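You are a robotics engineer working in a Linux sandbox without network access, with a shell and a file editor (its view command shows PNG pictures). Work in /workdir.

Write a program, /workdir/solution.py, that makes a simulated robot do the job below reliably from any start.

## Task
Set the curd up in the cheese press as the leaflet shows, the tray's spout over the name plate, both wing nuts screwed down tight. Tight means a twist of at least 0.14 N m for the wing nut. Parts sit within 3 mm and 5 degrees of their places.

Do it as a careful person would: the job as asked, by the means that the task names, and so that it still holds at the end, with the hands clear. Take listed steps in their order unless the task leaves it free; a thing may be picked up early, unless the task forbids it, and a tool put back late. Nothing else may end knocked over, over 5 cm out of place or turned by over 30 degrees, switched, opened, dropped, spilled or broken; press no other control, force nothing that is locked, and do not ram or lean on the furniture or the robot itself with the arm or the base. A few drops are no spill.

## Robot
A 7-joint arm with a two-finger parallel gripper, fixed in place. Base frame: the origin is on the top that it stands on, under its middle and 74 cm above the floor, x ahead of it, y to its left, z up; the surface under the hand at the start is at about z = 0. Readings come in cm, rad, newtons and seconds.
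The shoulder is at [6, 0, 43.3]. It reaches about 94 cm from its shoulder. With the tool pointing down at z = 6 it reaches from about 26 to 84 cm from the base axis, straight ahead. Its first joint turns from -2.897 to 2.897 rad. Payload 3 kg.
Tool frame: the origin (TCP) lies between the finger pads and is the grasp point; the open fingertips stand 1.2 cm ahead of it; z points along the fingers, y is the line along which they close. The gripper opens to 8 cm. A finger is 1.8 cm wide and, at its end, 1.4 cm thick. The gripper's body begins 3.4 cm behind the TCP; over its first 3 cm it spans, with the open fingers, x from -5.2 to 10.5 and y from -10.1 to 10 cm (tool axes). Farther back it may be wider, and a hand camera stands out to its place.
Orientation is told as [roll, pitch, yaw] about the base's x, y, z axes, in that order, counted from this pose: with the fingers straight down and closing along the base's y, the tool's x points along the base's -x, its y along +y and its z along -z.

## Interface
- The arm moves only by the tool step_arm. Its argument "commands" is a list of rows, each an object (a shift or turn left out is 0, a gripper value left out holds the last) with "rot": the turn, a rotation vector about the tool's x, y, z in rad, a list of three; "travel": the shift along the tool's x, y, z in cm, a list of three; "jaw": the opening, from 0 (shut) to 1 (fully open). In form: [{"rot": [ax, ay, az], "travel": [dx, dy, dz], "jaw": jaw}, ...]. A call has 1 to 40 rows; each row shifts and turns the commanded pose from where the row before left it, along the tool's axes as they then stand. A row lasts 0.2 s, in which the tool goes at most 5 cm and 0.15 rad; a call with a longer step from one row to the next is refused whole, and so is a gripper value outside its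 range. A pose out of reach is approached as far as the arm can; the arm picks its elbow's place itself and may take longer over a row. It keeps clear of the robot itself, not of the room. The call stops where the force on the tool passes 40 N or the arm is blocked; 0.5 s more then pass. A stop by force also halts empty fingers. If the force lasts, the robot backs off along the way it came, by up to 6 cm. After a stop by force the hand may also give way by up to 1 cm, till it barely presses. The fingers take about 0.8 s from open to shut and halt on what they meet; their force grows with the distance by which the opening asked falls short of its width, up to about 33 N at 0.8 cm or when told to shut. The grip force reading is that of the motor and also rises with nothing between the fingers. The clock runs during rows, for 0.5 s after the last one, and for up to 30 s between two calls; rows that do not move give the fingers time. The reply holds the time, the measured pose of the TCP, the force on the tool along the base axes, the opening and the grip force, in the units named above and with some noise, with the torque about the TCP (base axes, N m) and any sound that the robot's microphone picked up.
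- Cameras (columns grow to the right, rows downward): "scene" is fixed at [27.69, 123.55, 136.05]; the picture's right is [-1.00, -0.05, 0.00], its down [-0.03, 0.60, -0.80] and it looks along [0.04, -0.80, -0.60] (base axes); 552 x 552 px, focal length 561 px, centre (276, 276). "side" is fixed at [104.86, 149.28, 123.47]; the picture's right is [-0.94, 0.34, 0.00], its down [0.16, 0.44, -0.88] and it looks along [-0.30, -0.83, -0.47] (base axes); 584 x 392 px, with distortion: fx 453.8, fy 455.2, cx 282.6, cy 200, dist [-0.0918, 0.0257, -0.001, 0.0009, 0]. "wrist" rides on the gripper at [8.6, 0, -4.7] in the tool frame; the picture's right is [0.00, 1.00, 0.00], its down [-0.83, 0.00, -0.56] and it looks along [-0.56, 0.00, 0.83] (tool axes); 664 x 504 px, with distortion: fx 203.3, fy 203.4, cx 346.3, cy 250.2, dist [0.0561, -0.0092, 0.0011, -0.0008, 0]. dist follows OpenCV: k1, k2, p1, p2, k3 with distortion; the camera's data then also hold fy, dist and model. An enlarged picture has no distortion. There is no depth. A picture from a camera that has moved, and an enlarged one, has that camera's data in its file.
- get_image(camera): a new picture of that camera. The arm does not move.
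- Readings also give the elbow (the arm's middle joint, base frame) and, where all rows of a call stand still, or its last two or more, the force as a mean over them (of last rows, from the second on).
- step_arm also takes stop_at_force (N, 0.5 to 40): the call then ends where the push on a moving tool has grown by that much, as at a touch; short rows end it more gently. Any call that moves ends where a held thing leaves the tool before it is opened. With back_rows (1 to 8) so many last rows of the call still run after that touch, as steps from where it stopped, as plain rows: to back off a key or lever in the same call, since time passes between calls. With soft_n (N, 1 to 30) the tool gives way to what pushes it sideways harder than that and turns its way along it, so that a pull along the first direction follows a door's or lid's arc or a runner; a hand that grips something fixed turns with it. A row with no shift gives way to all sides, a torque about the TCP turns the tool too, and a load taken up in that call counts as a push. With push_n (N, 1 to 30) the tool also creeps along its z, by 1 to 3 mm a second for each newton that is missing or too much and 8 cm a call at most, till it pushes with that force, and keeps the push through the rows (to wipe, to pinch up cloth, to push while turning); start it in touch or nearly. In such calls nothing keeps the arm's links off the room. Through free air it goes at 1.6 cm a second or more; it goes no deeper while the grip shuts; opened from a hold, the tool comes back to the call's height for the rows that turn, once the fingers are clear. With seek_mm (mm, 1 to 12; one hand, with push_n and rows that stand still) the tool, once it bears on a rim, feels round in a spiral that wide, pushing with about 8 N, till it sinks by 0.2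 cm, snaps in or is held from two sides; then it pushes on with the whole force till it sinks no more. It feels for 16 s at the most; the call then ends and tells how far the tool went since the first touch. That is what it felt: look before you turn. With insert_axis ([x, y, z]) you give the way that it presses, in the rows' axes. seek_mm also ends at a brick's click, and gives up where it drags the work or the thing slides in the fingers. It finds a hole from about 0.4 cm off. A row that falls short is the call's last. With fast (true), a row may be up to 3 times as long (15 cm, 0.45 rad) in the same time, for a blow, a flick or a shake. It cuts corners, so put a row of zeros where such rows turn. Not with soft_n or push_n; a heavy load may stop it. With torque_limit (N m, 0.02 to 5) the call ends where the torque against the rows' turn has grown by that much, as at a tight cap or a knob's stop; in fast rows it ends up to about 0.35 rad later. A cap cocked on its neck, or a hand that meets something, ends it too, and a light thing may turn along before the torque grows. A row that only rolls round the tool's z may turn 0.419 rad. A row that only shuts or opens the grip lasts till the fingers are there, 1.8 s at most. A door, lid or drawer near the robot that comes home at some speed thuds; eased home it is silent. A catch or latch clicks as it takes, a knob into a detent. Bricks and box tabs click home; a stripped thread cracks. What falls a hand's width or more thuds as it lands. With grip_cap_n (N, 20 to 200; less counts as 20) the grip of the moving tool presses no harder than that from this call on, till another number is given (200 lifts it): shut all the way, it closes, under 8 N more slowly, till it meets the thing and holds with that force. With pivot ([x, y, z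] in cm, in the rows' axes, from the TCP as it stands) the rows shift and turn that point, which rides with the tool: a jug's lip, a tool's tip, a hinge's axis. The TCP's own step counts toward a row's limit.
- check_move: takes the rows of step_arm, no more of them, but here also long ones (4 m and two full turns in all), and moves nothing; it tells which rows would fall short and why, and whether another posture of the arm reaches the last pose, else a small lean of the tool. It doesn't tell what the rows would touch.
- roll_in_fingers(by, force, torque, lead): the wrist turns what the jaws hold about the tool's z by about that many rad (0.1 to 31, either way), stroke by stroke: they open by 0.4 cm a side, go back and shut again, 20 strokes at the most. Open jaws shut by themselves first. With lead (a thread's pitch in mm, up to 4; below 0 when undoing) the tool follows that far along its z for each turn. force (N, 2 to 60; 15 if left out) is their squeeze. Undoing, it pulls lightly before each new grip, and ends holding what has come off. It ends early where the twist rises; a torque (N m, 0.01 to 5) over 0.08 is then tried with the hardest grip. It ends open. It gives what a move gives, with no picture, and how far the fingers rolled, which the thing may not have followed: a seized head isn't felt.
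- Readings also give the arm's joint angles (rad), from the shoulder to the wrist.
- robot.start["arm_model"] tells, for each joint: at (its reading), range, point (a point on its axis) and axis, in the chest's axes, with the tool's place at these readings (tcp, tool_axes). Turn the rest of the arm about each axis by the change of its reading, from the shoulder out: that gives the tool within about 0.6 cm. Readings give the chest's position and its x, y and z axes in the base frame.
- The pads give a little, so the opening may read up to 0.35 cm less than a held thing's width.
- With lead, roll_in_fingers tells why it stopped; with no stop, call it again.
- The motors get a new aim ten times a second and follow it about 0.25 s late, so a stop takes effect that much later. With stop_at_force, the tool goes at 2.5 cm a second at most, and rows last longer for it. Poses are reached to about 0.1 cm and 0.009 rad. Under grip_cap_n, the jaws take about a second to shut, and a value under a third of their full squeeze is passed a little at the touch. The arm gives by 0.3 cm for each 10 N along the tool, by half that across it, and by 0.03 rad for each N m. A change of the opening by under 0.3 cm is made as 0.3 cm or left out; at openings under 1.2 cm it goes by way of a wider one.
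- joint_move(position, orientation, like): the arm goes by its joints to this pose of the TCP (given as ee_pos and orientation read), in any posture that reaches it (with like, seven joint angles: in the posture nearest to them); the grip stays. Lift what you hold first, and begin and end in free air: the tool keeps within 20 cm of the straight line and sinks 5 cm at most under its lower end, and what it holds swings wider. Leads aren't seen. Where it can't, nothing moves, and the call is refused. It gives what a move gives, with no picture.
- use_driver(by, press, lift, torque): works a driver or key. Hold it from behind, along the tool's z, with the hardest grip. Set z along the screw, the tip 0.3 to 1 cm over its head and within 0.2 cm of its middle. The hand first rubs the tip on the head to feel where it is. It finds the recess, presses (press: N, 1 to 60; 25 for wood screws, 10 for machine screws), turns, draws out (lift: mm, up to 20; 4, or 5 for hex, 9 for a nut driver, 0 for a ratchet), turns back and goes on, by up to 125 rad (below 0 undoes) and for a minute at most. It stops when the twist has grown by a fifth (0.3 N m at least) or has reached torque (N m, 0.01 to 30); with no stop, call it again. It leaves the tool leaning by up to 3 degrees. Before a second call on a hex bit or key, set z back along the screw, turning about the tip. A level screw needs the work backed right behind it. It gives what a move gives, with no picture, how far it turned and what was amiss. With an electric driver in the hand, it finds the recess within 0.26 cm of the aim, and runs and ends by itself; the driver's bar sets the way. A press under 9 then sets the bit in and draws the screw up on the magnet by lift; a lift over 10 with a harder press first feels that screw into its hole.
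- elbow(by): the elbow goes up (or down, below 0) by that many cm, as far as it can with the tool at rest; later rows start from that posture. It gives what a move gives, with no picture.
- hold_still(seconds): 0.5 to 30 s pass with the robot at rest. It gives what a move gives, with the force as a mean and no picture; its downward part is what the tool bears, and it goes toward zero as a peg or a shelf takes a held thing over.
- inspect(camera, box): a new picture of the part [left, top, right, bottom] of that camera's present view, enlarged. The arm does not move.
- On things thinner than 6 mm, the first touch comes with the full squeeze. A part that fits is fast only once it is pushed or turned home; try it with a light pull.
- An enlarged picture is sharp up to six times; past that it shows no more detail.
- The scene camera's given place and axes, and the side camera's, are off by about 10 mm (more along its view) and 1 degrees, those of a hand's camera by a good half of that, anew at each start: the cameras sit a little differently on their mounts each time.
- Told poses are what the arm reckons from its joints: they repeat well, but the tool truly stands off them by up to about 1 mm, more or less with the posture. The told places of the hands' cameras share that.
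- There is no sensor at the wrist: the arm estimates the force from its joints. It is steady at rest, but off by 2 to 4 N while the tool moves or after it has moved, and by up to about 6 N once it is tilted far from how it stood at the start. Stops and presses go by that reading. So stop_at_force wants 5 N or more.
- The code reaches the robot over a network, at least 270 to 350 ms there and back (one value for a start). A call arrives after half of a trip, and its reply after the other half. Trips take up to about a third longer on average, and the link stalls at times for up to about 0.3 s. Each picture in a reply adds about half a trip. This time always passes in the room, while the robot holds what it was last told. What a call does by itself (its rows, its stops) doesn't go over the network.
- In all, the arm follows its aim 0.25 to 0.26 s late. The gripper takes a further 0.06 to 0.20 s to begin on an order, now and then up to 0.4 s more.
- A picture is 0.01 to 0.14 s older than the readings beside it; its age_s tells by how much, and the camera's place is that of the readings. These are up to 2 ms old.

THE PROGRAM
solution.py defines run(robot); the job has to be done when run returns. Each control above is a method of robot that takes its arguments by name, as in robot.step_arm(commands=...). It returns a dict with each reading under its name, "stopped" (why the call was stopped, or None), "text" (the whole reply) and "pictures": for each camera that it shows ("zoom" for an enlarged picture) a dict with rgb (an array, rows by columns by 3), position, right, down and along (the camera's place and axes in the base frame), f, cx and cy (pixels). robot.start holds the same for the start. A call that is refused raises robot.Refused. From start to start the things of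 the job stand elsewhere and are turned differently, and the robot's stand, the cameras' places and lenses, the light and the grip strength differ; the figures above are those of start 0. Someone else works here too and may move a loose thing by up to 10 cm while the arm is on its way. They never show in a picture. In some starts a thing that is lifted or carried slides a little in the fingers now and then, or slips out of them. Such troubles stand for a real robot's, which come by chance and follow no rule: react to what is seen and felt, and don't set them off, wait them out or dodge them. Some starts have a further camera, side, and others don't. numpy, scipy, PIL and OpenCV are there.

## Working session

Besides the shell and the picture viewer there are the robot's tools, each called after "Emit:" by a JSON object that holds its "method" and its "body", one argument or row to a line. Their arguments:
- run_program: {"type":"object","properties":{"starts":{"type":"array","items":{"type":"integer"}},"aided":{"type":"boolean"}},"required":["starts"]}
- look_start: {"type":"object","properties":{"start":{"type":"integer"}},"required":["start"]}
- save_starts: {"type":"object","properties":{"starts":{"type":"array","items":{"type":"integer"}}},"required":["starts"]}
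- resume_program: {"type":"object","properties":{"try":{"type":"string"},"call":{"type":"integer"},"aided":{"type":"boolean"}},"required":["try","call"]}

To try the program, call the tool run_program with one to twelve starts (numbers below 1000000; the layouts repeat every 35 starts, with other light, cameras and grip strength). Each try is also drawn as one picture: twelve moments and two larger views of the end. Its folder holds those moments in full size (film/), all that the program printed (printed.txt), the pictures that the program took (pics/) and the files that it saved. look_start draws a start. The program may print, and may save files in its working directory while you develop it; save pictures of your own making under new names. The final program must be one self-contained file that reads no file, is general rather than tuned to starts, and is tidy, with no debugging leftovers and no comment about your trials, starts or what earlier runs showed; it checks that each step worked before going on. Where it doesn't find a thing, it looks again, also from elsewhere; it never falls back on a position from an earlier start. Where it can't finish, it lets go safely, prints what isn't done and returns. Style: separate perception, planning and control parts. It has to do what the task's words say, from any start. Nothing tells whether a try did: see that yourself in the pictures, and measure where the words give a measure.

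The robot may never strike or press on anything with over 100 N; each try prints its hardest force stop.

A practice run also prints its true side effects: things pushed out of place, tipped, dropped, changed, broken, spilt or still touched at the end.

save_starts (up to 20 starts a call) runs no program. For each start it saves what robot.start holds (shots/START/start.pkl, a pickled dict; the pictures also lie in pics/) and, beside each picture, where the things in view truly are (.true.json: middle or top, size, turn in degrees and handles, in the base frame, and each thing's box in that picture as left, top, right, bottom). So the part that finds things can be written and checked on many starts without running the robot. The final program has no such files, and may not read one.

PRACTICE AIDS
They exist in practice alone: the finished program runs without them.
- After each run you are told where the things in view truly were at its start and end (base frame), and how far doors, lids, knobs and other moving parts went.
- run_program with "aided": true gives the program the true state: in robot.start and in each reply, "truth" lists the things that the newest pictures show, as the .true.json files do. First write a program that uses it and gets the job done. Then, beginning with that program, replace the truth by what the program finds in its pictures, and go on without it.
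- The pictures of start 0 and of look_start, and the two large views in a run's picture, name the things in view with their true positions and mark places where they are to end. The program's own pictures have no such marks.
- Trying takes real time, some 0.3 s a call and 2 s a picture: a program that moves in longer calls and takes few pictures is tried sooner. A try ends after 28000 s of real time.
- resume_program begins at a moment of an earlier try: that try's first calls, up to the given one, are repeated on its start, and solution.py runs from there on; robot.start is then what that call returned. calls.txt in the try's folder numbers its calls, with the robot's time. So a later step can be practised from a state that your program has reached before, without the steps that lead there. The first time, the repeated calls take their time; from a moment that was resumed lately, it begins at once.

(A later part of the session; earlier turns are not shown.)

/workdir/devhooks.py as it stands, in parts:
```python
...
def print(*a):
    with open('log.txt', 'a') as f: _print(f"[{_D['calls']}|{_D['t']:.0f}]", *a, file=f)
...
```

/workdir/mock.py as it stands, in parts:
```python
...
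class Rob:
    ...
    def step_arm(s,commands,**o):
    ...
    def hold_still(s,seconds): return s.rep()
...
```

```bash
cd /workdir; cat /tmp/bash_jobs.1000/f5b2268a5cc6/stdout; for d in runs/051_*; do echo "== $d"; grep -E "Setback|SOUND|BAD|CRASH|close False" $d/log.txt | cut -c1-170; done; echo; sed -n 1,200p runs/051_start195/log.txt | cut -c1-200 | head -90
```

```text
17  cur!!FAIL fol(3.3+0.1)[72s]P>14(0.1+1.1)[19s] win(0.8+0.4)[21s]P>6 win(2.3+0.6)[18s]>90(0.8+0.5)[9s]P>6 883s
16  cro(2.6+0.4)>9 win(1.9+0.2)[8s]>90(0.7+0.5)[5s]P>12 win(0.8+0.5)[5s]P>12 29s
17  cur!!FAIL fol(3.3+0.1)[11s]P>14 win(0.8+0.4)[6s]P>6 win(2.3+0.6)[7s]>90(0.8+0.5)[8s]P>6 711s
== runs/051_start105
== runs/051_start106
[85|174] Setback with the curd: the part has slipped from the fingers
[112|229] Setback with the curd: the curd has gone from under the hand
[644|1269] Setback with the wing nut: the part has slipped from the fingers
== runs/051_start107
== runs/051_start108
[76|144]   close False 5.8 5.1 1.4 first (4.54, 12.0) mean 1.6
[215|430] Setback with the crossbar: the crossbar has gone from under the hand
[430|828] Setback with the wing nut: the part has slipped from the fingers
== runs/051_start109
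[34|76] Setback with the tray: the tray has gone from under the hand
[448|898] Setback with the wing nut: the part has slipped from the fingers
== runs/051_start110
[81|160]   close False 5.8 5.12 2.0 first (4.68, 3.1) mean 1.5
== runs/051_start131
[212|444] Setback with the crossbar: the part has slipped from the fingers
[310|629] Setback with the spring: the spring has gone from under the hand
[445|880]   close False 3.76 1.85 32.2 
[447|884] Setback with the wing nut: the fingers did not close on the wing nut as they should
[575|1156] Setback with the wing nut: the fingers met something on their way to the wing nut
[603|1217] Setback with the wing nut: no way to take it was found
[627|1281] Setback with the wing nut: the wing nut is not where it was noted
[670|1377]   close False 1.65 1.12 32.2 
[672|1381] Setback with the wing nut: the fingers did not close on the wing nut as they should
[710|1456]   close False 3.35 1.26 32.2 
[712|1459] Setback with the wing nut: the fingers did not close on the wing nut as they should
[749|1544] Setback with the wing nut: the fingers met something on their way to the wing nut
[791|1640] Setback with the wing nut: the fingers met something on their way to the wing nut
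== runs/051_start189
[118|247] Setback with the mould: the part has slipped from the fingers
[218|446] Setback with the block: the part has slipped from the fingers
== runs/051_start195
[45|108] Setback with the tray: the part has slipped from the fingers
[117|247]   close False 5.8 5.15 1.2 first (5.12, 0.0) mean 1.1
[296|612] Setback with the crossbar: the part has slipped from the fingers
== runs/051_start34
[383|742]   seat check washer: 0.77 off [-0.11 -0.03 -0.68] tilt 3.4 BAD
== runs/051_start39
[62|134] Setback with the curd: the curd has gone from under the hand
== runs/051_start95
[557|1103] Setback with the wing nut: the part has slipped from the fingers

[23|42] SURVEY ['tra[-20.   7.]', 'cur[-19.  -8.]', 'mou[-17. -19.]', 'fol[-36. -18.]', 'blo[32. 11.]', 'cro[ -0. -14.]', 'spr[17. 11.]', 'spr[12. 11.]', 'was[24.  1.]', 'was[17.  1.]', 'win[26. -9.]'
[27|61] press [33.97 16.52  0.02] -90.04 0.74
[27|61] STEP tray 0  cpu 22
[31|72]  exam tray at [-20.03   6.83   2.25] axis [ 0. -0.  1.] [0.51, 0.82]
[31|72]   plan seat=True 0.6+0.3 tilt 20>20 lean 0 grip [-4.86  3.39  2.02] w 0.3 cpu 4
[42|100]   hand 0.84 d [-0.02  0.01  0.1 ] rot [-0.3  0.2 -0.1] w 0.26
[43|103]      STOP the held thing left the tool [45.45, 41.42, 14.8] [1.0, -0.6, 0.3]
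[45|108] Setback with the tray: the part has slipped from the fingers
[51|115] press [33.95 16.52  0.04] -90.02 0.73
[63|136] SURVEY ['tra[-20.   7.]', 'cur[-19.  -8.]', 'mou[-17. -19.]', 'fol[-36. -17.]', 'blo[32. 11.]', 'cro[  0. -14.]', 'spr[12. 11.]', 'spr[17. 11.]', 'was[24.  1.]', 'was[17.  1.]', 'win[26. -9.]
[67|154]  exam tray at [-20.29   6.99   2.24] axis [0. 0. 1.] [0.49, 0.67]
[67|154]   plan seat=True 0.6+0.3 tilt 20>20 lean 0 grip [-4.86  3.39  2.02] w 0.3 cpu 3
[79|179]   hand 0.84 d [0.02 0.01 0.08] rot [-0.3  0.4 -0.1] w 0.26
[84|187]   hand 0.82 d [0.   0.01 0.01] rot [-0.1 -0.   0. ] w 0.26
[84|187]   seat shift [0.03 0.03 0.  ]
[90|198]   lower True [-0.02  0.03  0.04] drop 0.0 F [ 0.  -0.4 -1.1]
[96|205]   seat check tray: 0.85 off [-0.11 -0.01 -0.13] tilt 0.3 ok
[96|205] STEP curd 0  cpu 56
[104|221]  exam curd at [-18.79  -7.73   3.55] axis [ 0. -0.  1.] [0.84, 0.84]
[104|221]   plan seat=True 0.1+1.1 tilt 15>15 lean 0 grip [-0.08  0.    3.29] w 5.8 cpu 1
[111|237]      STOP row 4: the held thing left the tool [26.37, 35.39, 4.39] [-1.0, -0.5, -0.5]
[117|247]   close False 5.8 5.15 1.2 first (5.12, 0.0) mean 1.1
[119|250]   plan seat=True 0.2+1.7 tilt 0>0 lean 0 grip [0.  0.  3.3] w 5.8 cpu 1
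[129|271]      STOP row 4: the held thing left the tool [26.4, 35.28, 4.58] [0.1, 0.7, 1.3]
[135|281]   close True 5.8 5.09 3.9 first (5.09, 4.3) mean 3.7
[138|285]   hand 0.64 d [0.08 0.01 0.07] rot [ 0.1 -1.4  0. ] w 5.09
[142|310]   hand 0.65 d [-0.    0.    0.42] rot [ 0.   1.3 -0.1] w 5.09
[142|310]   seat shift [-0.03 -0.02  0.  ]
[144|312]   hand 0.71 d [0.04 0.   0.09] rot [-0.1  1.3  0. ] w 5.09
[144|312]   seat shift [-0.   -0.01  0.  ]
[150|322]   lower True [0.06 0.04 0.01] drop 0.0 F [-0.6 -0.2 -1.3]
[158|336]   seat check curd: 0.67 off [ 0.05  0.08 -0.15] tilt 2.7 ok
[158|336] STEP mould 0  cpu 66
[164|347]  exam mould at [-16.56 -19.2    4.22] axis [ 0.01 -0.31  0.95] [0.75, 0.7]
[164|347]   plan seat=True 0.3+0.6 tilt 32>15 lean 0 grip [0.08 0.   5.29] w 7.4 cpu 1
[175|366]   hand 0.78 d [-0.05  0.01 -0.05] rot [ 0.1 -0.1  0. ] w 7.3
[180|374]   hand 0.71 d [0.03 0.   0.  ] rot [0.  0.1 0. ] w 7.3
[180|374]   seat shift [ 0.01 -0.03  0.  ]
[186|392]   lower True [-0.06 -0.17  0.11] drop 0.0 F [-0.5  1.5 -1.6]
[192|402]   seat check mould: 0.70 off [ 0.   -0.06 -0.07] tilt 0.5 ok
[192|402] STEP follower 0  cpu 71
[196|409]  exam follower at [-36.45 -17.62   2.14] axis [-0.23 -0.    0.97] [0.89, 0.69]
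[196|409]   plan seat=True 0.1+1.3 tilt 4>10 lean 0 grip [-0.07  0.    2.49] w 1.6 cpu 5
[208|437]   hand 0.90 d [-0.07  0.01 -0.04] rot [-0.1  0.3  0. ] w 1.6
[213|448]   hand 0.85 d [ 0.   -0.01 -0.  ] rot [ 0.2 -0.2 -0. ] w 1.6
[213|448]   seat shift [ 0.03 -0.02  0.  ]
[215|456]   lower True [-0.06 -0.04 -0.09] drop 0.0 F [ 0.1 -0.9  0.9]
[221|466]   seat check follower: 0.87 off [-0.05 -0.1  -0.08] tilt 0.0 ok
[221|466] STEP block 0  cpu 82
[226|477]  exam block at [32.42 10.79  2.54] axis [0. 0. 1.] [0.77, 0.8]
[226|477]   plan seat=True 0.2+0.3 tilt 15>15 lean 0 grip [0.16 0.   2.48] w 3.8 cpu 2
[237|496]   hand 0.85 d [0.09 0.   0.09] rot [0.1 0.3 0. ] w 3.58
[240|501]   hand 0.78 d [0. 0. 0.] rot [-0.1  0.  -0. ] w 3.58
[240|501]   seat shift [-0.05 -0.05  0.  ]
[246|514]   lower True [-0.03 -0.05  0.01] drop 0.0 F [ 1.  -0.4  0.4]
[252|524]   seat check block: 0.78 off [-0.06 -0.08 -0.04] tilt 1.1 ok
[252|524] STEP crossbar 0  cpu 88
[256|536]  exam crossbar at [  0.04 -13.47   1.85] axis [ 0. -0.  1.] [0.67, 0.58]
[256|536]   plan seat=False 4.0+0.2 tilt 25>20 lean 5 grip [-6.38  0.    1.62] w 2.4 cpu 1
[268|556]   hand 0.62 d [-0.06 -0.02 -0.12] rot [-0.  -0.8  0.2] w 2.37
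[274|565]   hand 0.91 d [ 0.11 -0.01  0.15] rot [0.1 0.5 0. ] w 2.37
[282|583]  exam crossbar at [-24.01  -4.01   1.87] axis [ 0. -0.  1.] [0.76, 0.6]
[282|583]   plan seat=True 0.7+0.5 tilt 10>10 lean 0 grip [0.16 0.   1.69] w 2.4 cpu 2
[293|604]   hand 0.57 d [0.03 0.04 0.14] rot [-0.2  0.2 -0.3] w 2.37
[294|607]      STOP the held thing left the tool [30.11, 40.85, 10.92] [1.1, -1.6, 1.0]
[296|612] Setback with the crossbar: the part has slipped from the fingers
[302|621] press [33.97 16.48  0.  ] -90.02 0.68
[314|641] SURVEY ['cro[-24.  -4.]', 'spr[17. 11.]', 'spr[12. 11.]', 'was[24.  1.]', 'was[17.  1.]', 'win[26. -9.]', 'win[ -3. -19.]']
[318|655]  exam crossbar at [-24.25  -3.97   1.77] axis [0. 0. 1.] [0.67, 0.69]
[318|655]   plan seat=True 0.8+0.9 tilt 0>0 lean 0 grip [0.  0.  1.7] w 2.4 cpu 2
[329|676]   hand 0.50 d [0.01 0.01 0.06] rot [-0.1  0.1  0. ] w 2.37
[334|685]   hand 0.60 d [ 0.01 -0.01 -0.01] rot [ 0.2 -0.1  0.1] w 2.37
[334|685]   seat shift [0.03 0.04 0.  ]
[338|693]   hand 0.57 d [-0.01  0.    0.  ] rot [-0.  -0.1 -0. ] w 2.37
[340|696]   hand 0.59 d [ 0.  0. -0.] rot [-0.1 -0.   0. ] w 2.37
[341|704]   lower True [ 0.01  0.03 -0.12] drop 0.0 F [-0.2  0.3 -1.8]
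[347|714]   seat check crossbar: 0.63 off [-0.04  0.05 -0.09] tilt 0.6 ok
[347|714] STEP spring -1  cpu 120
[351|725]  exam spring at [17.18 10.93  2.58] axis [ 0. -0.  1.] [0.67, 0.7]
[351|725]   plan seat=True 0.4+0.5 tilt 15>15 lean 0 grip [-0.08  0.    2.19] w 1.6 cpu 3
[363|749]   hand 0.43 d [0. 0. 0.] rot [0. 0. 0.] w 1.44
[368|756]   hand 0.48 d [0. 0. 0.] rot [0. 0. 0.] w 1.44
[368|756]   seat shift [0.09 0.08 0.  ]
[374|772]   lower True [ 0.14  0.12 -0.02] drop 0.0 F [ 1.4  0.5 -0.2]
[382|788]   seat check spring: 0.95 off [ 0.09  0.06 -0.15] tilt 0.2 ok
[382|788] STEP spring 1  cpu 128
[386|796]  exam spring at [11.95 10.96  2.45] axis [-0.01 -0.    1.  ] [0.87, 0.81]
[386|796]   plan seat=True 0.5+0.5 tilt 29>30 lean 0 grip [-0.15  0.    2.16] w 1.6 cpu 3
[400|823]   hand 0.34 d [0. 0. 0.] rot [0. 0. 0.] w 1.54
[405|831]   hand 0.23 d [0. 0. 0.] rot [0. 0. 0.] w 1.54
```

```bash
cd /workdir; sed -n 105,150p runs/051_start195/calls.txt | cut -c1-260; cat runs/051_start195/printed.txt | head -30; ls runs/051_start195 | head -100 | tr '\n' ' '
```

```text
105 226.8 s step_arm
106 228.3 s joint_move
107 228.6 s check_move
108 229.0 s inspect
109 232.4 s step_arm
110 234.2 s step_arm
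111 236.6 s step_arm
112 239.9 s hold_still
113 241.3 s hold_still
114 242.7 s hold_still
115 244.0 s hold_still
116 245.4 s hold_still
117 246.8 s hold_still
118 248.2 s step_arm
119 250.1 s step_arm
120 252.4 s step_arm
121 253.8 s joint_move
122 261.2 s joint_move
123 262.4 s joint_move
124 262.7 s check_move
125 263.1 s inspect
126 264.7 s step_arm
127 267.5 s step_arm
128 269.4 s step_arm
129 271.2 s step_arm
130 274.5 s hold_still
131 275.9 s hold_still
132 277.3 s hold_still
133 278.7 s hold_still
134 280.1 s hold_still
135 281.4 s hold_still
136 282.9 s step_arm
137 284.7 s step_arm
138 285.1 s inspect
139 294.2 s step_arm
140 302.0 s step_arm
141 309.7 s step_arm
142 310.1 s inspect
143 311.9 s step_arm
144 312.3 s inspect
145 315.7 s step_arm
146 316.7 s step_arm
147 317.8 s step_arm
148 318.8 s step_arm
149 319.9 s step_arm
150 322.2 s step_arm
calls.txt check_158.pkl check_192.pkl check_221.pkl check_252.pkl check_347.pkl check_382.pkl check_417.pkl check_451.pkl check_497.pkl check_96.pkl exam_104.pkl exam_164.pkl exam_196.pkl exam_226.pkl exam_256.pkl exam_282.pkl exam_31.pkl exam_318.pkl exam_351.pkl exam_386.pkl exam_422.pkl exam_458.pkl exam_502.pkl exam_534.pkl exam_619.pkl exam_645.pkl exam_67.pkl exam_670.pkl exam_696.pkl film film.png hand_138.pkl hand_142.pkl hand_144.pkl hand_175.pkl hand_180.pkl hand_208.pkl hand_213.pkl hand_237.pkl hand_240.pkl hand_268.pkl hand_274.pkl hand_293.pkl hand_329.pkl hand_334.pkl hand_338.pkl hand_340.pkl hand_363.pkl hand_368.pkl hand_400.pkl hand_405.pkl hand_42.pkl hand_434.pkl hand_439.pkl hand_471.pkl hand_484.pkl hand_517.pkl hand_524.pkl hand_545.pkl hand_550.pkl hand_631.pkl hand_637.pkl hand_656.pkl hand_660.pkl hand_682.pkl hand_686.pkl hand_708.pkl hand_713.pkl hand_79.pkl hand_84.pkl log.txt nut_567.pkl nut_589.pkl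 nut_609.pkl nut_730.pkl nut_752.pkl nut_763.pkl nut_770.pkl nut_779.pkl nut_802.pkl nut_811.pkl nut_832.pkl ov_0031_1_exam.jpg ov_0042_2_hand.jpg ov_0067_3_exam.jpg ov_0079_4_hand.jpg ov_0084_5_hand.jpg ov_0096_6_seated.jpg ov_0104_7_exam.jpg ov_0138_8_hand.jpg ov_0142_9_hand.jpg ov_0144_0_hand.jpg ov_0158_1_seated.jpg ov_0164_2_exam.jpg ov_0175_3_hand.jpg ov_0180_4_hand.jpg ov_0192_5_seated.jpg ov_0196_6_exam.jpg ov_0208_7_hand.jpg 
```

View /workdir/runs/051_start195/film.png

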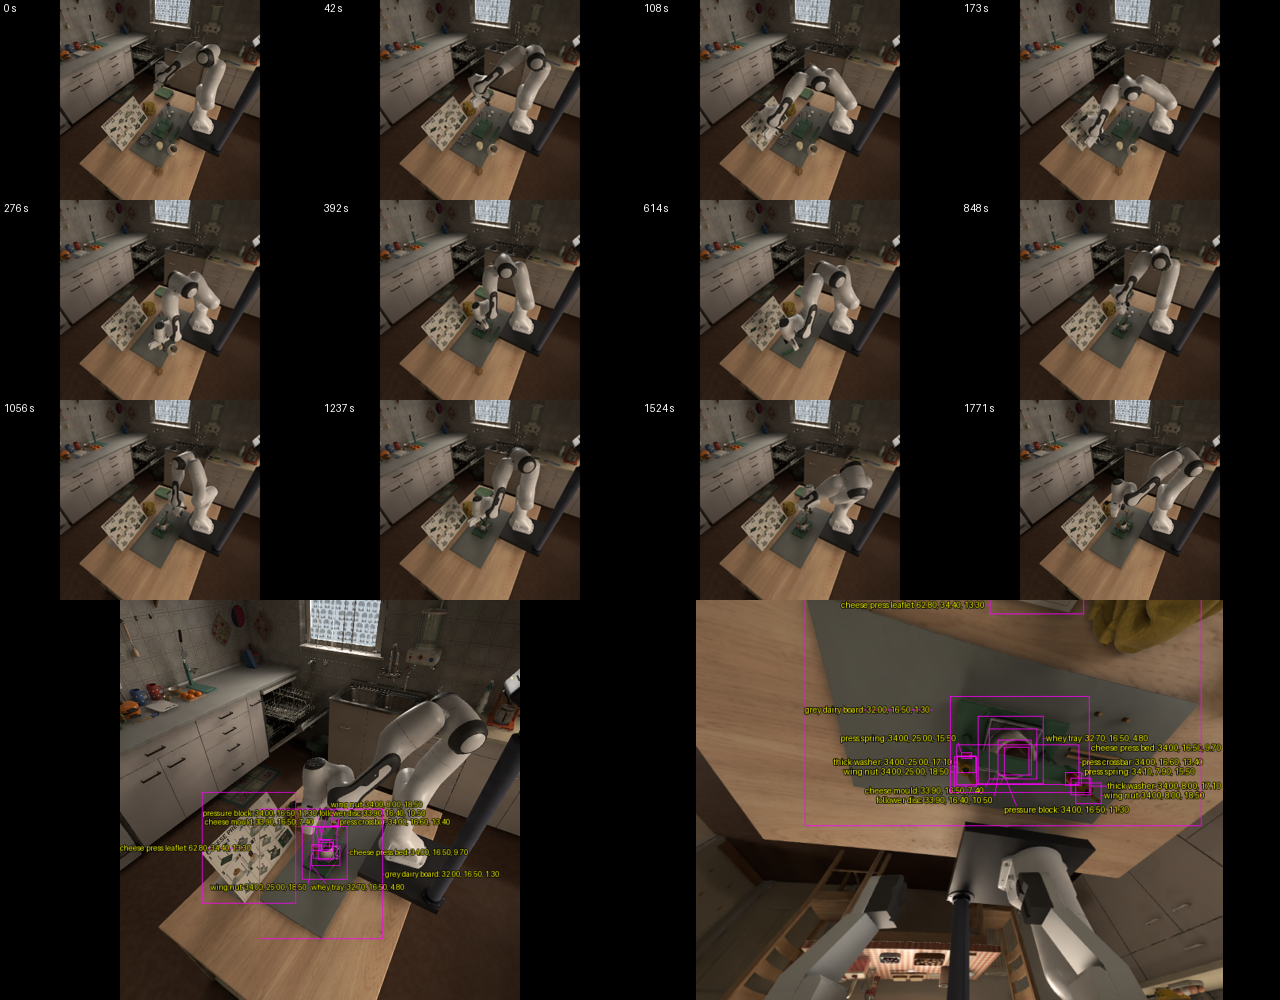

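```bash
cd /workdir; printf 'def run(robot):\n    print(robot.start["text"][:600])\n' > solution.py
```

```text
(no output)
```

Emit:
{"method": "resume_program", "body": {
  "try": "runs/051_start195",
  "call": 117
}}

```text
start 195: the program ran to its end; ended at 247 s after 0 calls; force stops 0; side effects: cp curd broken; cp curd is still touched; picture: runs/052_start195/film.png
truly, at the start (base frame, cm): whey tray middle [40.8, 36.5, 2.3], turned -90.0 degrees; drained curd middle [26.3, 35.3, 3.6], turned 52.0 degrees; cheese mould middle [14.8, 33.1, 4.3], turned -112.0 degrees; follower disc middle [16.5, 52.9, 2.2], turned -66.0 degrees; pressure block middle [44.7, -15.9, 2.6], turned -12.0 degrees; press crossbar middle [20.5, 16.5, 1.9], turned -90.0 degrees; press spring middle [44.9, 4.5, 2.6], turned -173.0 degrees; thick washer middle [35.0, -0.5, 2.3], turned -90.0 degrees; press spring middle [44.9, -0.7, 2.6], turned -48.0 degrees; thick washer middle [35.0, -7.5, 2.3], turned -90.0 degrees; wing nut middle [15.5, 19.1, 1.2], turned 82.0 degrees; yellow t-shirt middle [60.8, 0.5, 3.2], its own corners (two of the hem, then the upper outer ends) [[54.7, 0.2, 0.2], [60.1, 0.8, 0.1], [64.2, -9.6, 0.1], [55.8, 8.3, 0.1]], the middle of its top edge [69.1, -0.4, 0.3], 19% lying open; folded green t-shirt middle [59.5, -32.0, 3.1], turned 91.0 degrees; cheese press bed middle [34.0, 16.5, 9.7], turned -90.0 degrees; folded blue t-shirt middle [58.5, -32.4, 1.0], turned 89.0 degrees; grey dairy board middle [32.0, 16.5, 1.3], turned -90.0 degrees
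truly, at the end (base frame, cm): whey tray middle [32.8, 16.5, 4.8], turned -90.0 degrees; drained curd middle [26.3, 35.3, 3.6], turned 52.0 degrees; cheese mould middle [14.8, 33.1, 4.3], turned -112.0 degrees; follower disc middle [16.5, 53.0, 2.2], turned -66.0 degrees; pressure block middle [44.7, -15.9, 2.6], turned -12.0 degrees; press crossbar middle [20.5, 16.5, 1.9], turned -90.0 degrees; press spring middle [44.9, 4.5, 2.6], turned -173.0 degrees; wing nut middle [15.5, 19.1, 1.2], turned 82.0 degrees; grey dairy board middle [32.0, 16.5, 1.3], turned -90.0 degrees; cheese press bed middle [34.0, 16.5, 9.7], turned -90.0 degrees; small gift board middle [24.0, 63.5, -16.9], turned -90.0 degrees; cheese press leaflet middle [62.8, 34.4, 13.3], turned -87.0 degrees
time: 246.8
ee_pos: [26.37, 35.4, 4.4]
orientation: [-0.003, -0.262, -2.082]
contact_force: [-1.4, -0.1, -0.3]
mean force: [-1.27, -0.18, -0.22]
ft_torque: [-0.04, -0.09, 0.08]
width: 5.15
gripper_force: 1.1
joint angles: [1.014, 0.632, 0.024, 2.4, -0.045, 0.372, -3.121]
elbow: [19.2, 21.61, 63.89]
chest position: [0.01, 0.02, 43.31]
chest axes: [[1.0, 0.0, 0.0], [0.0, 1.0, 0.0], [0.0, 0.0, 1.0]]
```

Emit:
{"method": "resume_program", "body": {
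  "try": "runs/051_start195",
  "call": 158
}}

```text
start 195: the program ran to its end; ended at 336 s after 0 calls; force stops 0; side effects: cp curd broken; picture: runs/053_start195/film.png
truly, at the start (base frame, cm): whey tray middle [40.8, 36.5, 2.3], turned -90.0 degrees; drained curd middle [26.3, 35.3, 3.6], turned 52.0 degrees; cheese mould middle [14.8, 33.1, 4.3], turned -112.0 degrees; follower disc middle [16.5, 52.9, 2.2], turned -66.0 degrees; pressure block middle [44.7, -15.9, 2.6], turned -12.0 degrees; press crossbar middle [20.5, 16.5, 1.9], turned -90.0 degrees; press spring middle [44.9, 4.5, 2.6], turned -173.0 degrees; thick washer middle [35.0, -0.5, 2.3], turned -90.0 degrees; press spring middle [44.9, -0.7, 2.6], turned -48.0 degrees; thick washer middle [35.0, -7.5, 2.3], turned -90.0 degrees; wing nut middle [15.5, 19.1, 1.2], turned 82.0 degrees; yellow t-shirt middle [60.8, 0.5, 3.2], its own corners (two of the hem, then the upper outer ends) [[54.7, 0.2, 0.2], [60.1, 0.8, 0.1], [64.2, -9.6, 0.1], [55.8, 8.3, 0.1]], the middle of its top edge [69.1, -0.4, 0.3], 19% lying open; folded green t-shirt middle [59.5, -32.0, 3.1], turned 91.0 degrees; cheese press bed middle [34.0, 16.5, 9.7], turned -90.0 degrees; folded blue t-shirt middle [58.5, -32.4, 1.0], turned 89.0 degrees; grey dairy board middle [32.0, 16.5, 1.3], turned -90.0 degrees
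truly, at the end (base frame, cm): whey tray middle [32.8, 16.5, 4.8], turned -90.0 degrees; drained curd middle [34.0, 16.5, 6.5], turned 126.0 degrees; cheese mould middle [14.8, 33.1, 4.3], turned -112.0 degrees; follower disc middle [16.5, 53.0, 2.2], turned -66.0 degrees; press crossbar middle [20.5, 16.5, 1.9], turned -90.0 degrees; thick washer middle [35.0, -0.5, 2.3], turned -90.0 degrees; thick washer middle [35.0, -7.5, 2.3], turned -90.0 degrees; wing nut middle [15.5, 19.1, 1.2], turned 82.0 degrees; wing nut middle [25.5, -9.5, 2.3], turned -90.0 degrees; cheese press bed middle [34.0, 16.5, 9.7], turned -90.0 degrees; grey dairy board middle [32.0, 16.5, 1.3], turned -90.0 degrees; cheese press leaflet middle [62.8, 34.4, 13.3], turned -87.0 degrees; yellow t-shirt middle [60.8, 0.5, 3.2], its own corners (two of the hem, then the upper outer ends) [[54.7, 0.2, 0.2], [60.1, 0.8, 0.1], [64.2, -9.6, 0.1], [55.8, 8.3, 0.1]], the middle of its top edge [69.1, -0.4, 0.3], 19% lying open
4.16 times; it has an f, cx and cy of its own
```

```bash
cd /workdir; grep -hE "close (True|False) 5.8" -B1 runs/0[345]*_start*/log.txt | grep -E "close|STOP" | sed 's/^\[[0-9|]*\] *//' | awk '/STOP/{s=$0; next} {print $0, "|", substr(s,1,38); s=""}' | grep first | sort -k2,2 -k7,7 | cut -c1-110 | awk '{print}' > /tmp/cl.txt; wc -l /tmp/cl.txt; grep False /tmp/cl.txt; echo; grep True /tmp/cl.txt | awk 'NR%4==0'; grep -n "close_on" -A14 devhooks.py | head -50
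```

```text
66 /tmp/cl.txt
close False 5.8 5.15 1.7 first (4.48, 11.6) mean 1.9 | STOP row 4: the held thing left the to
close False 5.8 5.12 1.7 first (4.52, 13.6) mean 1.9 | STOP row 2: the held thing left the to
close False 5.8 5.1 1.4 first (4.54, 12.0) mean 1.6 | STOP row 3: the held thing left the to
close False 5.8 5.14 1.7 first (4.66, 13.0) mean 1.9 | STOP row 2: the held thing left the to
close False 5.8 5.12 2.0 first (4.68, 3.1) mean 1.5 | STOP row 2: the held thing left the to
close False 5.8 5.09 1.9 first (5.09, 1.5) mean 1.7 | STOP row 4: the held thing left the to
close False 5.8 5.14 2.5 first (5.12, 0.1) mean 2.0 | STOP row 4: the held thing left the to
close False 5.8 5.15 1.2 first (5.12, 0.0) mean 1.1 | STOP row 4: the held thing left the to
close False 5.8 5.15 2.3 first (5.12, 0.3) mean 2.4 | STOP row 2: the held thing left the to
close False 5.8 5.18 2.1 first (5.12, 1.2) mean 2.1 | STOP row 4: the held thing left the to
close False 5.8 5.15 1.5 first (5.15, 1.2) mean 1.7 | 
close False 5.8 5.15 1.8 first (5.15, 1.2) mean 1.9 | STOP row 4: the held thing left the to
close False 5.8 5.17 1.8 first (5.17, 1.1) mean 1.5 | STOP row 4: the held thing left the to
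close False 5.8 5.18 2.9 first (5.2, 2.2) mean 2.3 | STOP row 4: the held thing left the to

close True 5.8 5.2 3.6 first (4.68, 12.3) mean 3.1 | STOP row 3: the held thing left the to
close True 5.8 4.94 5.7 first (4.94, 5.5) mean 5.6 | STOP row 2: the held thing left the to
close True 5.8 4.99 4.4 first (5.0, 5.0) mean 4.6 | STOP row 3: the held thing left the to
close True 5.8 5.03 4.5 first (5.03, 4.9) mean 4.5 | STOP row 3: the held thing left the to
close True 5.8 5.12 3.6 first (5.12, 4.4) mean 3.6 | 
close True 5.8 5.14 4.1 first (5.14, 3.9) mean 4.1 | 
close True 5.8 5.16 3.6 first (5.16, 3.6) mean 3.2 | 
close True 5.8 5.18 3.1 first (5.18, 3.7) mean 3.0 | 
close True 5.8 5.2 3.1 first (5.18, 3.1) mean 3.1 | STOP row 4: the held thing left the to
close True 5.8 5.19 3.3 first (5.19, 3.4) mean 3.3 | 
close True 5.8 5.18 3.5 first (5.2, 3.0) mean 3.2 | 
close True 5.8 5.21 2.6 first (5.21, 2.9) mean 2.8 | 
close True 5.8 5.19 3.3 first (5.22, 3.8) mean 3.1 | 
113:@_wrap(Handler, 'close_on')
114-def _(old, s, kind, w):
115-    r = old(s, kind, w)
116-    if kind.soft or not r: print('  close', r, round(w, 2), s.arm.width, s.arm.grip_force, _D.get('steady') if kind.soft else '')
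117-    return r
118-@_wrap(Arm, 'steady_grip_force')
119-def _(old, s):
120-    a = s.width, s.grip_force; r = old(s); _D['steady'] = f'first {a} mean {r:.1f}'; return r
121-@_wrap(Arm, 'seek_down')
122-def _(old, s):
123-    a = s.tool.p; old(s); print('  SEEK', s.tool.p - a, _D['text'].split('\n')[0][:200])
124-@_wrap(Screwer, 'start_thread')
125-def _(old, s):
126-    z = s.arm.tool.p[2]; r = old(s); print('  thread', r, round(s.arm.tool.p[2] - z, 2), s.arm.force, s.arm.torque); return r
127-@_wrap(Screwer, 'measure_nut')
```

```bash
cd /workdir; ls *.py *.md *.txt 2>/dev/null | tr '\n' ' '; echo; for f in x*.py; do echo "== $f"; head -30 $f; done 2>/dev/null | head -150; ls runs | awk -F_ '{print $1}' | uniq -c | tr '\n' ' '
```

```text
ba.py build.py cal1.py cal2.py cal3.py dev.py devhooks.py dl.py dv.py e1.py e2.py e3.py e4.py ed.py gt.py kin_test.py meas1.py meas2.py meas3.py meas4.py meas5.py mock.py mont.py show.py solution.py summ.py t1.py t10.py t11.py t12.py t13.py t14.py t15.py t16.py t17.py t18.py t19.py t2.py t20.py t21.py t22.py t23.py t24.py t25.py t26.py t27.py t28.py t29.py t3.py t30.py t31.py t32.py t33.py t34.py t4.py t5.py t6.py t7.py t8.py t9.py tri_f.py truth.py x_a.py x_c.py x_curd.py x_e.py x_r.py x_screw.py xl.py xl2.py xl3.py 
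== x_a.py
def _run(s):
    s.prepare(); a = s.arm
    print(a.tool.p, a.joints, s.kinematics.wrist_span(a.tool))
    s.unfold(); print(_D['text'][:200])
    print(a.tool.p, a.joints, s.kinematics.wrist_span(a.tool))
    s.travel(Pose([21.46, 58.94, 25], tool_axes(2.5))); print(a.tool.p, a.joints)
Job.run = _run
Job.withdraw = lambda s: None
== x_c.py
def run(robot):
    def go(w, n=3):
        o = f'{w}: '
        r = robot.step_arm(commands=[{'jaw': w / 8}])
        for k in range(n + 1):
            o += f"{r['width']}/{r['gripper_force']}{'!' if r.get('stopped') else ''}@{r['time'] % 100:.1f} "
            if k < n: r = robot.hold_still(seconds=0.5)
        _print(o)
    for w in PROTO:
        if w == 'see':
            r = robot.get_image(camera='wrist')
        else: go(w)
PROTO=[6.2,5.9,5.6,5.3,5.0,'see',6.2,'see',5.9,5.6,5.3,5.0,4.7,'see',6.2,'see',5.9,5.6,5.3,5.0,4.7,6.5]
== x_curd.py

@_wrap(Arm, 'set_jaws')
def _(old, s, w):
    if abs(w - 5.3) < 0.01:
        w = (5.4, 5.15, 0)[int(abs(s.robot.start['ee_pos'][0]) * 100) % 3]
        for t in (5.7, 5.55, 5.4, 5.15):
            if t > w: old(s, t); print('   curd ask', t, s.width, _D['gf']); old(s, 6.4)
        old(s, w); print('   curd FINAL ask', w, s.width, _D['gf'])
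    else: old(s, w)
== x_e.py
from ed import sub, cut
sub('src/f_plan.py','''        hand = np.vstack([HAND_POINTS[::2], finger_points(FULL_OPENING)[::2]])
''','''        hand = np.vstack([HAND_POINTS[::2]] + [finger_points(opening)[::3]
                                               for opening in (1.0, 4.5, FULL_OPENING)])
''')
== x_r.py
exec(open('dl.py').read())
np.set_printoptions(precision=2,suppress=True,linewidth=160)
for R,f,k in (('46','743',9),('45','423',10),('45','637',10),('49','544',10),('49','731',10),('53','501',10),('43','426',10),('43','567',10),('47','443',10),('50','1008',10),('50','1087',10),('50','1271',10)):
    R=f'runs/026_start{R}/'; st=pickle.load(open(R+'start.pkl','rb')); K=Kinematics(st)
    d=_load(R+f'exam_{f}.pkl'); S=_scene(d); P=Planner(K,S); part=d['part'];t0=time.time(); t=P.transfer(part,LEAFLET_STEPS[k]); o=f'{R[-3:]}{f} {t.cost:.1f}'
    if t:
        o+=f' w {t.pick.grip.width:.2f} tilt {angle(t.pick.tool.axis,-Z)/DEG:.0f} lean {angle(t.put.part.axis,Z)/DEG:.0f} {time.time()-t0:.0f}s'
        if t.put.part.axis[2]<0.85:
            S.loose=S.others(part); p=P.laying_down(Part(part.kind,t.pick.part),t.pick.grip,False); o+=f' lay {p.cost:.1f} {time.time()-t0:.0f}s'
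    print(o,flush=True)
== x_screw.py
def _run(s):
    s.prepare(); st = LEAFLET_STEPS[-2]; arm = s.arm
    s.reach_round_nut(st)
    while s.nut_on(st).pose.p[2] > 17.47: s.stroke(st, 0.41, 0.9)
    s.measure_nut(st); n = 0
    for rep in range(3):
        nut = s.nut_on(st)
        wings = heading(nut.pose.R) - heading(s.stroke_pose(nut, 0).R)
        left = min((wings - WING_LAG - 0.2) % np.pi + WING_LAG + 0.2, STROKE)
        arm.roll(s.stroke_left(nut) - left, 0.41, CLEAR_OF_WINGS); arm.settle(s.stroke_pose(nut, left), 0.09)
        arm.set_jaws(ROUND_HUB); print('start', left / DEG, arm.torque, arm.width); o = ''
        while s.stroke_left(nut) > 0 and n < 16:
            r = arm.robot.step_arm(commands=[{'rot': [0, 0, 0.04 if n else 0.1]}, {}, {}]); arm._read(r)
            n += n > 0 or r['gripper_force'] > 3
            if n: print(f"{(left - s.stroke_left(nut)) / DEG:.1f} T {arm.torque[2]} F {arm.force} w {arm.width} gf {r['gripper_force']} {r.get('stopped')}")
            else: o += f"{(left - s.stroke_left(nut)) / DEG:.0f}:{r['gripper_force']} "
        print(o)
        arm.set_jaws(CLEAR_OF_WINGS); print('open', arm.torque); s.measure_nut(st)
        if n: break
    s.leave_nut()
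Job.run = _run
== xl.py
"""experiment helpers"""
import numpy as np, pickle, time
from scipy.spatial.transform import Rotation as Ro
D0=np.diag([-1.,1,-1])
def rv(v): return Ro.from_rotvec(v).as_matrix()
def Rz(a): return rv([0,0,a])
def tool(yaw,tilt=0,roll=0):
    return Rz(np.radians(yaw))@D0@rv([0,np.radians(tilt),0])@rv([np.radians(roll),0,0])
class X:
    def __init__(s,robot):
        s.r=robot; s.last=robot.start; s.log=[]; s.upd(robot.start)
    def upd(s,r):
        s.last=r
        if 'ee_pos' in r:
            s.p=np.array(r['ee_pos']); s.R=Ro.from_euler('xyz',r['orientation']).as_matrix()@D0
        return r
    def rows(s,p,R,step=4.5,ang=0.14):
        p=np.array(p,float); w=Ro.from_matrix(s.R.T@R).as_rotvec()
        n=int(max(1,np.ceil(np.linalg.norm(p-s.p)/step),np.ceil(np.linalg.norm(w)/ang)))
        return [dict(rot=(w/n).tolist(),travel=((s.R@rv(w*i/n)).T@(p-s.p)/n).tolist()) for i in range(n)]
    def go(s,p,R=None,step=4.5,ang=0.14,still=0,v=False,**k):
        R=s.R if R is None else R
        rows=s.rows(p,R,step,ang)+[{}]*still
        for i in range(0,len(rows),40):
            r=s.upd(s.r.step_arm(commands=rows[i:i+40],**k))
            if r['stopped']: break
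        print('go',np.round(p,2),'err',np.round(s.p-p,2),np.round(Ro.from_matrix(s.R@R.T).as_rotvec(),3),r['stopped'],r['contact_force'],r['width'],r['gripper_force'],list(r.get('pictures',{})))
        if v: print(r['text'])
        return r
    def jaw(s,w,n=1,**k):
== xl2.py
import sys,pickle,glob,time
for f in sorted(glob.glob('/workdir/src/[a-e]_*.py')): exec(compile(open(f).read(),f,'exec'))
np.set_printoptions(precision=2,suppress=True,linewidth=200)
class XX:
    def __init__(s,robot):
        s.r=robot; s.log=[]; s.upd(robot.start)
        s.k=Kinematics(robot.start if 'arm_model' in robot.start else pickle.load(open('/workdir/shots/0/start.pkl','rb')))
    def upd(s,r):
        s.last=r; s.T=Pose(r['ee_pos'],Rotation.from_euler('xyz',r['orientation']).as_matrix()@FINGERS_DOWN); return r
    def follow(s,poses,still=0,v=False,**k):
        rows=[]; a=s.T
        for p in poses:
            for b in straight(a,p,4.8,.145):
                rows.append(dict(rot=rotvec(a.R.T@b.R).tolist(),travel=a.local(b.p).tolist())); a=b
        rows+=[{}]*still
        for i in range(0,len(rows),40):
            r=s.upd(s.r.step_arm(commands=rows[i:i+40],**k))
            if r['stopped']: break
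        print('go',a.p,'err',s.T.twist_from(a)*[1,1,1,100,100,100],(r['stopped'] or '')[:60],r['contact_force'],r['width'],'q',np.array(r['joint angles']))
        if v: print(r['text'])
        return r
    def line(s,T,step=4.5,**k): return s.follow(straight(s.T,T,step,.14),**k)
    def arch(s,T,h=30,**k):
        q,st=s.k.solve([T]); print('   plan',q[0],st, s.k.wrist_span(T)); return s.follow(arched(s.k,s.T,T,h),**k)
    def jaw(s,w,n=1,**k):
        r=s.upd(s.r.step_arm(commands=[dict(jaw=w/8.)]*n,**k)); print('jaw',w,r['width'],r['gripper_force'],r['contact_force'],r['stopped']); return r
    def keep(s,r,name,tag):
        pic=r['pictures'][name]; s.log.append(dict(tag=tag,pic=pic,p=s.T.p,R=s.T.R,width=s.last.get('width'),truth=r.get('truth'),q=s.last['joint angles'])); return pic
    def img(s,tag,cam='wrist'): return s.keep(s.r.get_image(camera=cam),cam,tag)
    def zoom(s,tag,target,zoom=4,cam='wrist'):
== xl3.py
import sys,pickle,glob,time
for f in sorted(glob.glob('/workdir/src/[a-e]_*.py')): exec(compile(open(f).read(),f,'exec'))
class XX:
    def __init__(s,robot):
        s.r=robot; s.log=[]; s.upd(robot.start); s.k=Kinematics(robot.start); s.P=robot.start['pictures']['wrist']
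    def upd(s,r):
        s.last=r; s.T=Pose(r['ee_pos'],Rotation.from_euler('xyz',r['orientation']).as_matrix()@FINGERS_DOWN); return r
    def follow(s,poses,still=0,**k):
        rows=[]; a=s.T
        for p in poses:
            for b in straight(a,p,4.8,.145):
                rows.append(dict(rot=rotvec(a.R.T@b.R).tolist(),travel=a.local(b.p).tolist())); a=b
        rows+=[{}]*still
        for i in range(0,len(rows),40):
            r=s.upd(s.r.step_arm(commands=rows[i:i+40],**k))
      1 003       1 004       1 005       1 006       1 007       4 008      12 009       2 010       6 011       4 012       1 013       1 014       1 015       1 016       1 017       8 018       1 019       1 020       1 021       1 022       1 023       1 024       1 025      10 026       1 027      10 028       1 029       1 030      10 031       1 032       1 033       1 034       1 035       1 036       1 037      10 038       1 039       1 040       1 041       1 042       1 043      12 044       1 045       1 046      12 047      12 048       1 049      12 050      12 051       1 052       1 053 
```

```bash
cd /workdir; cat > solution.py <<'E'
def run(robot):
    S=lambda rows,**k: robot.step_arm(commands=rows,**k)
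    print(robot.start['width'])
    S([{'travel':[0,0,-2]}]*3)
    for w0,n in ((7.1,1),(7.1,2),(7.1,3),(8,2),(8,3)):
        o=f'{w0} n{n}: '
        for k in range(14):
            S([{'jaw':w0/8},{},{}])
            r=S([{'jaw':5.1/8,'travel':[0,0,0.01*(-1)**k]}]+[{'travel':[0.001,0,0]}]*(n-1))
            r2=robot.hold_still(seconds=0.5)
            o+=f"{r['width']}/{r['gripper_force']}>{r2['width']} "
        print(o)
E
```

```text
(no output)
```

Emit:
{"method": "resume_program", "body": {
  "try": "runs/051_start195",
  "call": 110
}}

```text
start 195: the program ran to its end; ended at 572 s after 211 calls; force stops 0; side effects: none; picture: runs/054_start195/film.png
truly, at the start (base frame, cm): whey tray middle [40.8, 36.5, 2.3], turned -90.0 degrees; drained curd middle [26.3, 35.3, 3.6], turned 52.0 degrees; cheese mould middle [14.8, 33.1, 4.3], turned -112.0 degrees; follower disc middle [16.5, 52.9, 2.2], turned -66.0 degrees; pressure block middle [44.7, -15.9, 2.6], turned -12.0 degrees; press crossbar middle [20.5, 16.5, 1.9], turned -90.0 degrees; press spring middle [44.9, 4.5, 2.6], turned -173.0 degrees; thick washer middle [35.0, -0.5, 2.3], turned -90.0 degrees; press spring middle [44.9, -0.7, 2.6], turned -48.0 degrees; thick washer middle [35.0, -7.5, 2.3], turned -90.0 degrees; wing nut middle [15.5, 19.1, 1.2], turned 82.0 degrees; yellow t-shirt middle [60.8, 0.5, 3.2], its own corners (two of the hem, then the upper outer ends) [[54.7, 0.2, 0.2], [60.1, 0.8, 0.1], [64.2, -9.6, 0.1], [55.8, 8.3, 0.1]], the middle of its top edge [69.1, -0.4, 0.3], 19% lying open; folded green t-shirt middle [59.5, -32.0, 3.1], turned 91.0 degrees; cheese press bed middle [34.0, 16.5, 9.7], turned -90.0 degrees; folded blue t-shirt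 middle [58.5, -32.4, 1.0], turned 89.0 degrees; grey dairy board middle [32.0, 16.5, 1.3], turned -90.0 degrees
truly, at the end (base frame, cm): whey tray middle [32.8, 16.5, 4.8], turned -90.0 degrees; drained curd middle [26.3, 35.3, 3.6], turned 52.0 degrees; cheese mould middle [14.8, 33.1, 4.3], turned -112.0 degrees; follower disc middle [16.5, 52.9, 2.2], turned -66.0 degrees; pressure block middle [44.7, -15.9, 2.6], turned -12.0 degrees; press crossbar middle [20.5, 16.5, 1.9], turned -90.0 degrees; press spring middle [44.9, 4.5, 2.6], turned -173.0 degrees; press spring middle [44.9, -0.7, 2.6], turned -48.0 degrees; wing nut middle [15.5, 19.1, 1.2], turned 82.0 degrees; wing nut middle [25.5, -9.5, 2.3], turned -90.0 degrees; cheese press bed middle [34.0, 16.5, 9.7], turned -90.0 degrees; grey dairy board middle [32.0, 16.5, 1.3], turned -90.0 degrees; cheese press leaflet middle [62.8, 34.4, 13.3], turned -87.0 degrees; small gift board middle [24.0, 63.5, -16.9], turned -90.0 degrees
7.1
7.1 n1: 5.12/0.1>5.12 5.12/0.0>5.12 5.12/0.0>5.12 5.12/0.1>5.12 5.12/0.0>5.12 5.12/0.1>5.12 5.12/0.0>5.12 5.12/0.0>5.12 5.12/0.0>5.12 5.12/0.0>5.12 5.12/0.1>5.12 5.12/0.0>5.12 5.12/0.1>5.12 5.12/0.1>5.12 
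7.1 n2: 5.12/0.1>5.12 5.12/0.2>5.12 5.12/0.0>5.12 5.12/0.0>5.12 5.12/0.1>5.12 5.12/0.1>5.12 5.12/0.1>5.12 5.12/0.1>5.12 5.12/0.1>5.12 5.12/0.0>5.12 5.12/0.1>5.12 5.12/0.1>5.12 5.12/0.0>5.12 5.12/0.1>5.12 
7.1 n3: 5.12/0.0>5.12 5.12/0.0>5.12 5.12/0.1>5.12 5.12/0.1>5.12 5.12/0.1>5.12 5.12/0.2>5.12 5.12/0.0>5.12 5.12/0.0>5.12 5.12/0.1>5.12 5.12/0.0>5.12 5.12/0.1>5.12 5.12/0.1>5.12 5.12/0.0>5.12 5.12/0.0>5.12 
8 n2: 5.09/0.1>5.09 5.09/0.1>5.09 5.09/0.0>5.09 5.09/0.0>5.09 5.09/0.3>5.09 5.09/0.0>5.09 5.09/0.1>5.09 5.09/0.1>5.09 5.09/0.1>5.09 5.09/0.1>5.09 5.09/0.0>5.09 5.09/0.0>5.09 5.09/0.0>5.09 5.09/0.0>5.09 
8 n3: 5.09/0.0>5.09 5.09/0.1>5.09 5.09/0.0>5.09 5.09/0.1>5.09 5.09/0.0>5.09 5.09/0.0>5.09 5.09/0.0>5.09 5.09/0.0>5.09 5.09/0.1>5.09 5.09/0.1>5.09 5.09/0.1>5.09 5.09/0.0>5.09 5.09/0.1>5.09 5.09/0.1>5.09
```

```bash
cd /workdir; cat > xg.py <<'E'
import numpy as np
from scipy.spatial.transform import Rotation as Ro
D0=np.diag([-1.,1,-1])
class G:
    def __init__(s,robot): s.r=robot; s.last=robot.start; s.turned=0
    def S(s,rows,**k): s.last=s.r.step_arm(commands=rows,**k); return s.last
    def H(s,t=0.5): s.last=s.r.hold_still(seconds=t); return s.last
    def f(s): r=s.last; return f"{r['width']}/{r['gripper_force']}{'!' if r.get('stopped') else ''}"
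    def open(s,w=7.1):
        for _ in range(2):
            if not s.S([{'jaw':w/8},{}]).get('stopped'): break
    def spin(s,deg):
        R=Ro.from_euler('xyz',s.last['orientation']).as_matrix()@D0; n=int(abs(deg)/7)+1
        s.S([{'rot':(R[2]*np.radians(deg)/n).tolist()}]*n+[{}]); s.turned+=deg
E
cat xg.py - > solution.py <<'E'
def run(robot):
    g=G(robot)
    for w in (5.5,5.4,5.3,5.2,5.1,5.0):
        o=f'{w} at {g.turned}: '
        for k in range(10):
            g.S([{'jaw':w/8,'travel':[0,0,0.01*(-1)**k]}]); a=g.f(); w1=g.last['width']; g.H(); b=g.f(); w2=g.last['width']; g.H(1.0); c=g.f()
            o+=f'{a}>{b}>{c}  '; g.open()
            if min(w1,w2)<w-0.25: g.spin(30); o+='SPIN '
        print(o)
E
```

```text
(no output)
```

Emit:
{"method": "resume_program", "body": {
  "try": "runs/051_start195",
  "call": 110
}}

```text
start 195: the program ran to its end; ended at 625 s after 246 calls; force stops 0; side effects: cp curd broken; picture: runs/055_start195/film.png
truly, at the start (base frame, cm): whey tray middle [40.8, 36.5, 2.3], turned -90.0 degrees; drained curd middle [26.3, 35.3, 3.6], turned 52.0 degrees; cheese mould middle [14.8, 33.1, 4.3], turned -112.0 degrees; follower disc middle [16.5, 52.9, 2.2], turned -66.0 degrees; pressure block middle [44.7, -15.9, 2.6], turned -12.0 degrees; press crossbar middle [20.5, 16.5, 1.9], turned -90.0 degrees; press spring middle [44.9, 4.5, 2.6], turned -173.0 degrees; thick washer middle [35.0, -0.5, 2.3], turned -90.0 degrees; press spring middle [44.9, -0.7, 2.6], turned -48.0 degrees; thick washer middle [35.0, -7.5, 2.3], turned -90.0 degrees; wing nut middle [15.5, 19.1, 1.2], turned 82.0 degrees; yellow t-shirt middle [60.8, 0.5, 3.2], its own corners (two of the hem, then the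 upper outer ends) [[54.7, 0.2, 0.2], [60.1, 0.8, 0.1], [64.2, -9.6, 0.1], [55.8, 8.3, 0.1]], the middle of its top edge [69.1, -0.4, 0.3], 19% lying open; folded green t-shirt middle [59.5, -32.0, 3.1], turned 91.0 degrees; cheese press bed middle [34.0, 16.5, 9.7], turned -90.0 degrees; folded blue t-shirt middle [58.5, -32.4, 1.0], turned 89.0 degrees; grey dairy board middle [32.0, 16.5, 1.3], turned -90.0 degrees
truly, at the end (base frame, cm): whey tray middle [32.8, 16.5, 4.8], turned -90.0 degrees; drained curd middle [26.4, 35.7, 3.6], turned 58.0 degrees; cheese mould middle [12.3, 31.0, 3.9], turned -93.0 degrees; follower disc middle [16.5, 53.1, 2.2], turned -66.0 degrees; press crossbar middle [20.5, 16.5, 1.9], turned -90.0 degrees; wing nut middle [15.4, 19.1, 1.2], turned 81.0 degrees; grey dairy board middle [32.0, 16.5, 1.3], turned -90.0 degrees; cheese press bed middle [34.0, 16.5, 9.7], turned -90.0 degrees; small gift board middle [24.0, 63.5, -16.9], turned -90.0 degrees; cheese press leaflet middle [62.8, 34.4, 13.3], turned -87.0 degrees
5.5 at 0: 5.38/2.2>5.34/2.2>5.34/2.4  5.5/1.1!>5.5/1.8>5.5/1.6  5.5/1.2>5.54/1.3>5.5/1.3  5.25/3.0>5.47/22.0>5.54/0.5  5.38/1.9>5.38/1.9>5.38/1.3  5.5/1.1!>5.5/0.8>5.5/1.7  5.54/0.8>5.54/0.8>5.54/1.0  5.41/1.3!>5.41/1.5>5.41/1.5  5.54/0.3>5.54/0.3>5.54/0.9  5.41/2.2>5.38/2.0>5.38/1.4  
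5.4 at 0: 5.41/1.7>5.41/1.1>5.41/1.7  5.25/2.3!>5.25/2.3>5.25/1.9  5.41/1.7!>5.41/1.5>5.41/1.9  5.44/1.1>5.44/1.3>5.44/1.2  5.31/2.5!>5.31/2.2>5.31/2.0  5.44/2.2>5.44/0.9>5.44/1.1  5.31/2.6!>5.31/2.1>5.31/2.4  5.44/1.1>5.44/1.5>5.44/1.8  5.34/2.3!>5.34/1.8>5.34/2.1  5.38/1.3!>5.38/1.6>5.41/1.9  
5.3 at 0: 5.34/1.7>5.34/2.4>5.34/1.3  5.28/2.8!>5.28/1.9>5.28/2.5  5.38/2.1>5.31/2.0>5.31/1.6  5.34/2.9!>5.31/1.9>5.31/1.8  5.38/2.6>5.34/2.0>5.34/1.9  5.31/1.7!>5.31/2.0>5.31/2.1  5.38/2.2>5.34/1.1>5.38/2.1  5.31/2.3>5.31/1.9>5.31/1.7  4.77/17.6!>5.28/7.7>5.25/0.0  SPIN 5.34/1.7>5.31/1.4>5.31/1.5  
5.2 at 30: 5.18/7.3>5.22/1.2>5.22/1.0  5.18/0.0!>5.22/1.3>5.22/1.1  4.96/3.6!>4.7/18.0>5.22/0.1  SPIN 5.15/2.8!>5.12/2.6>5.12/2.4  5.12/2.9!>5.12/2.8>5.12/2.5  4.93/2.4!>5.22/1.4>5.22/1.7  SPIN 5.25/1.9>5.25/2.0>5.25/2.1  5.22/2.2!>5.22/2.1>5.22/2.3  5.18/1.8!>5.22/1.5>5.22/2.0  5.25/2.6>5.25/1.4>5.25/1.7  
5.1 at 90: 5.12/2.5>5.12/2.7>5.12/2.9  4.9/4.9!>4.64/19.6>5.09/1.8  SPIN 5.18/2.7>5.18/2.1>5.15/2.7  5.15/2.4>5.12/2.9>5.12/2.4  5.06/2.9!>5.06/3.5>5.06/2.9  5.12/3.3>5.12/2.1>5.12/2.4  5.18/2.5>5.15/0.4>5.09/1.8  5.12/1.3>5.12/1.9>5.12/1.6  4.42/12.7!>5.7/2.7>5.09/1.4  SPIN 5.15/1.4>5.12/1.8>5.12/1.6  
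5.0 at 150: 5.02/1.7!>5.02/1.3>5.02/1.0  4.93/4.8>4.86/2.3>4.86/2.5  4.99/1.3!>4.99/1.3>4.99/1.2  5.06/1.9>5.02/1.5>5.02/1.2  4.9/2.6!>4.9/2.2>4.9/2.9  5.06/1.6>5.02/0.9>5.02/1.2  4.93/2.0!>4.93/2.3>4.93/1.5  4.93/2.3!>5.02/1.3>5.02/1.0  4.77/3.0!>5.02/1.9>5.02/2.1  4.32/12.3!>4.99/0.1>5.06/1.2  SPIN
```

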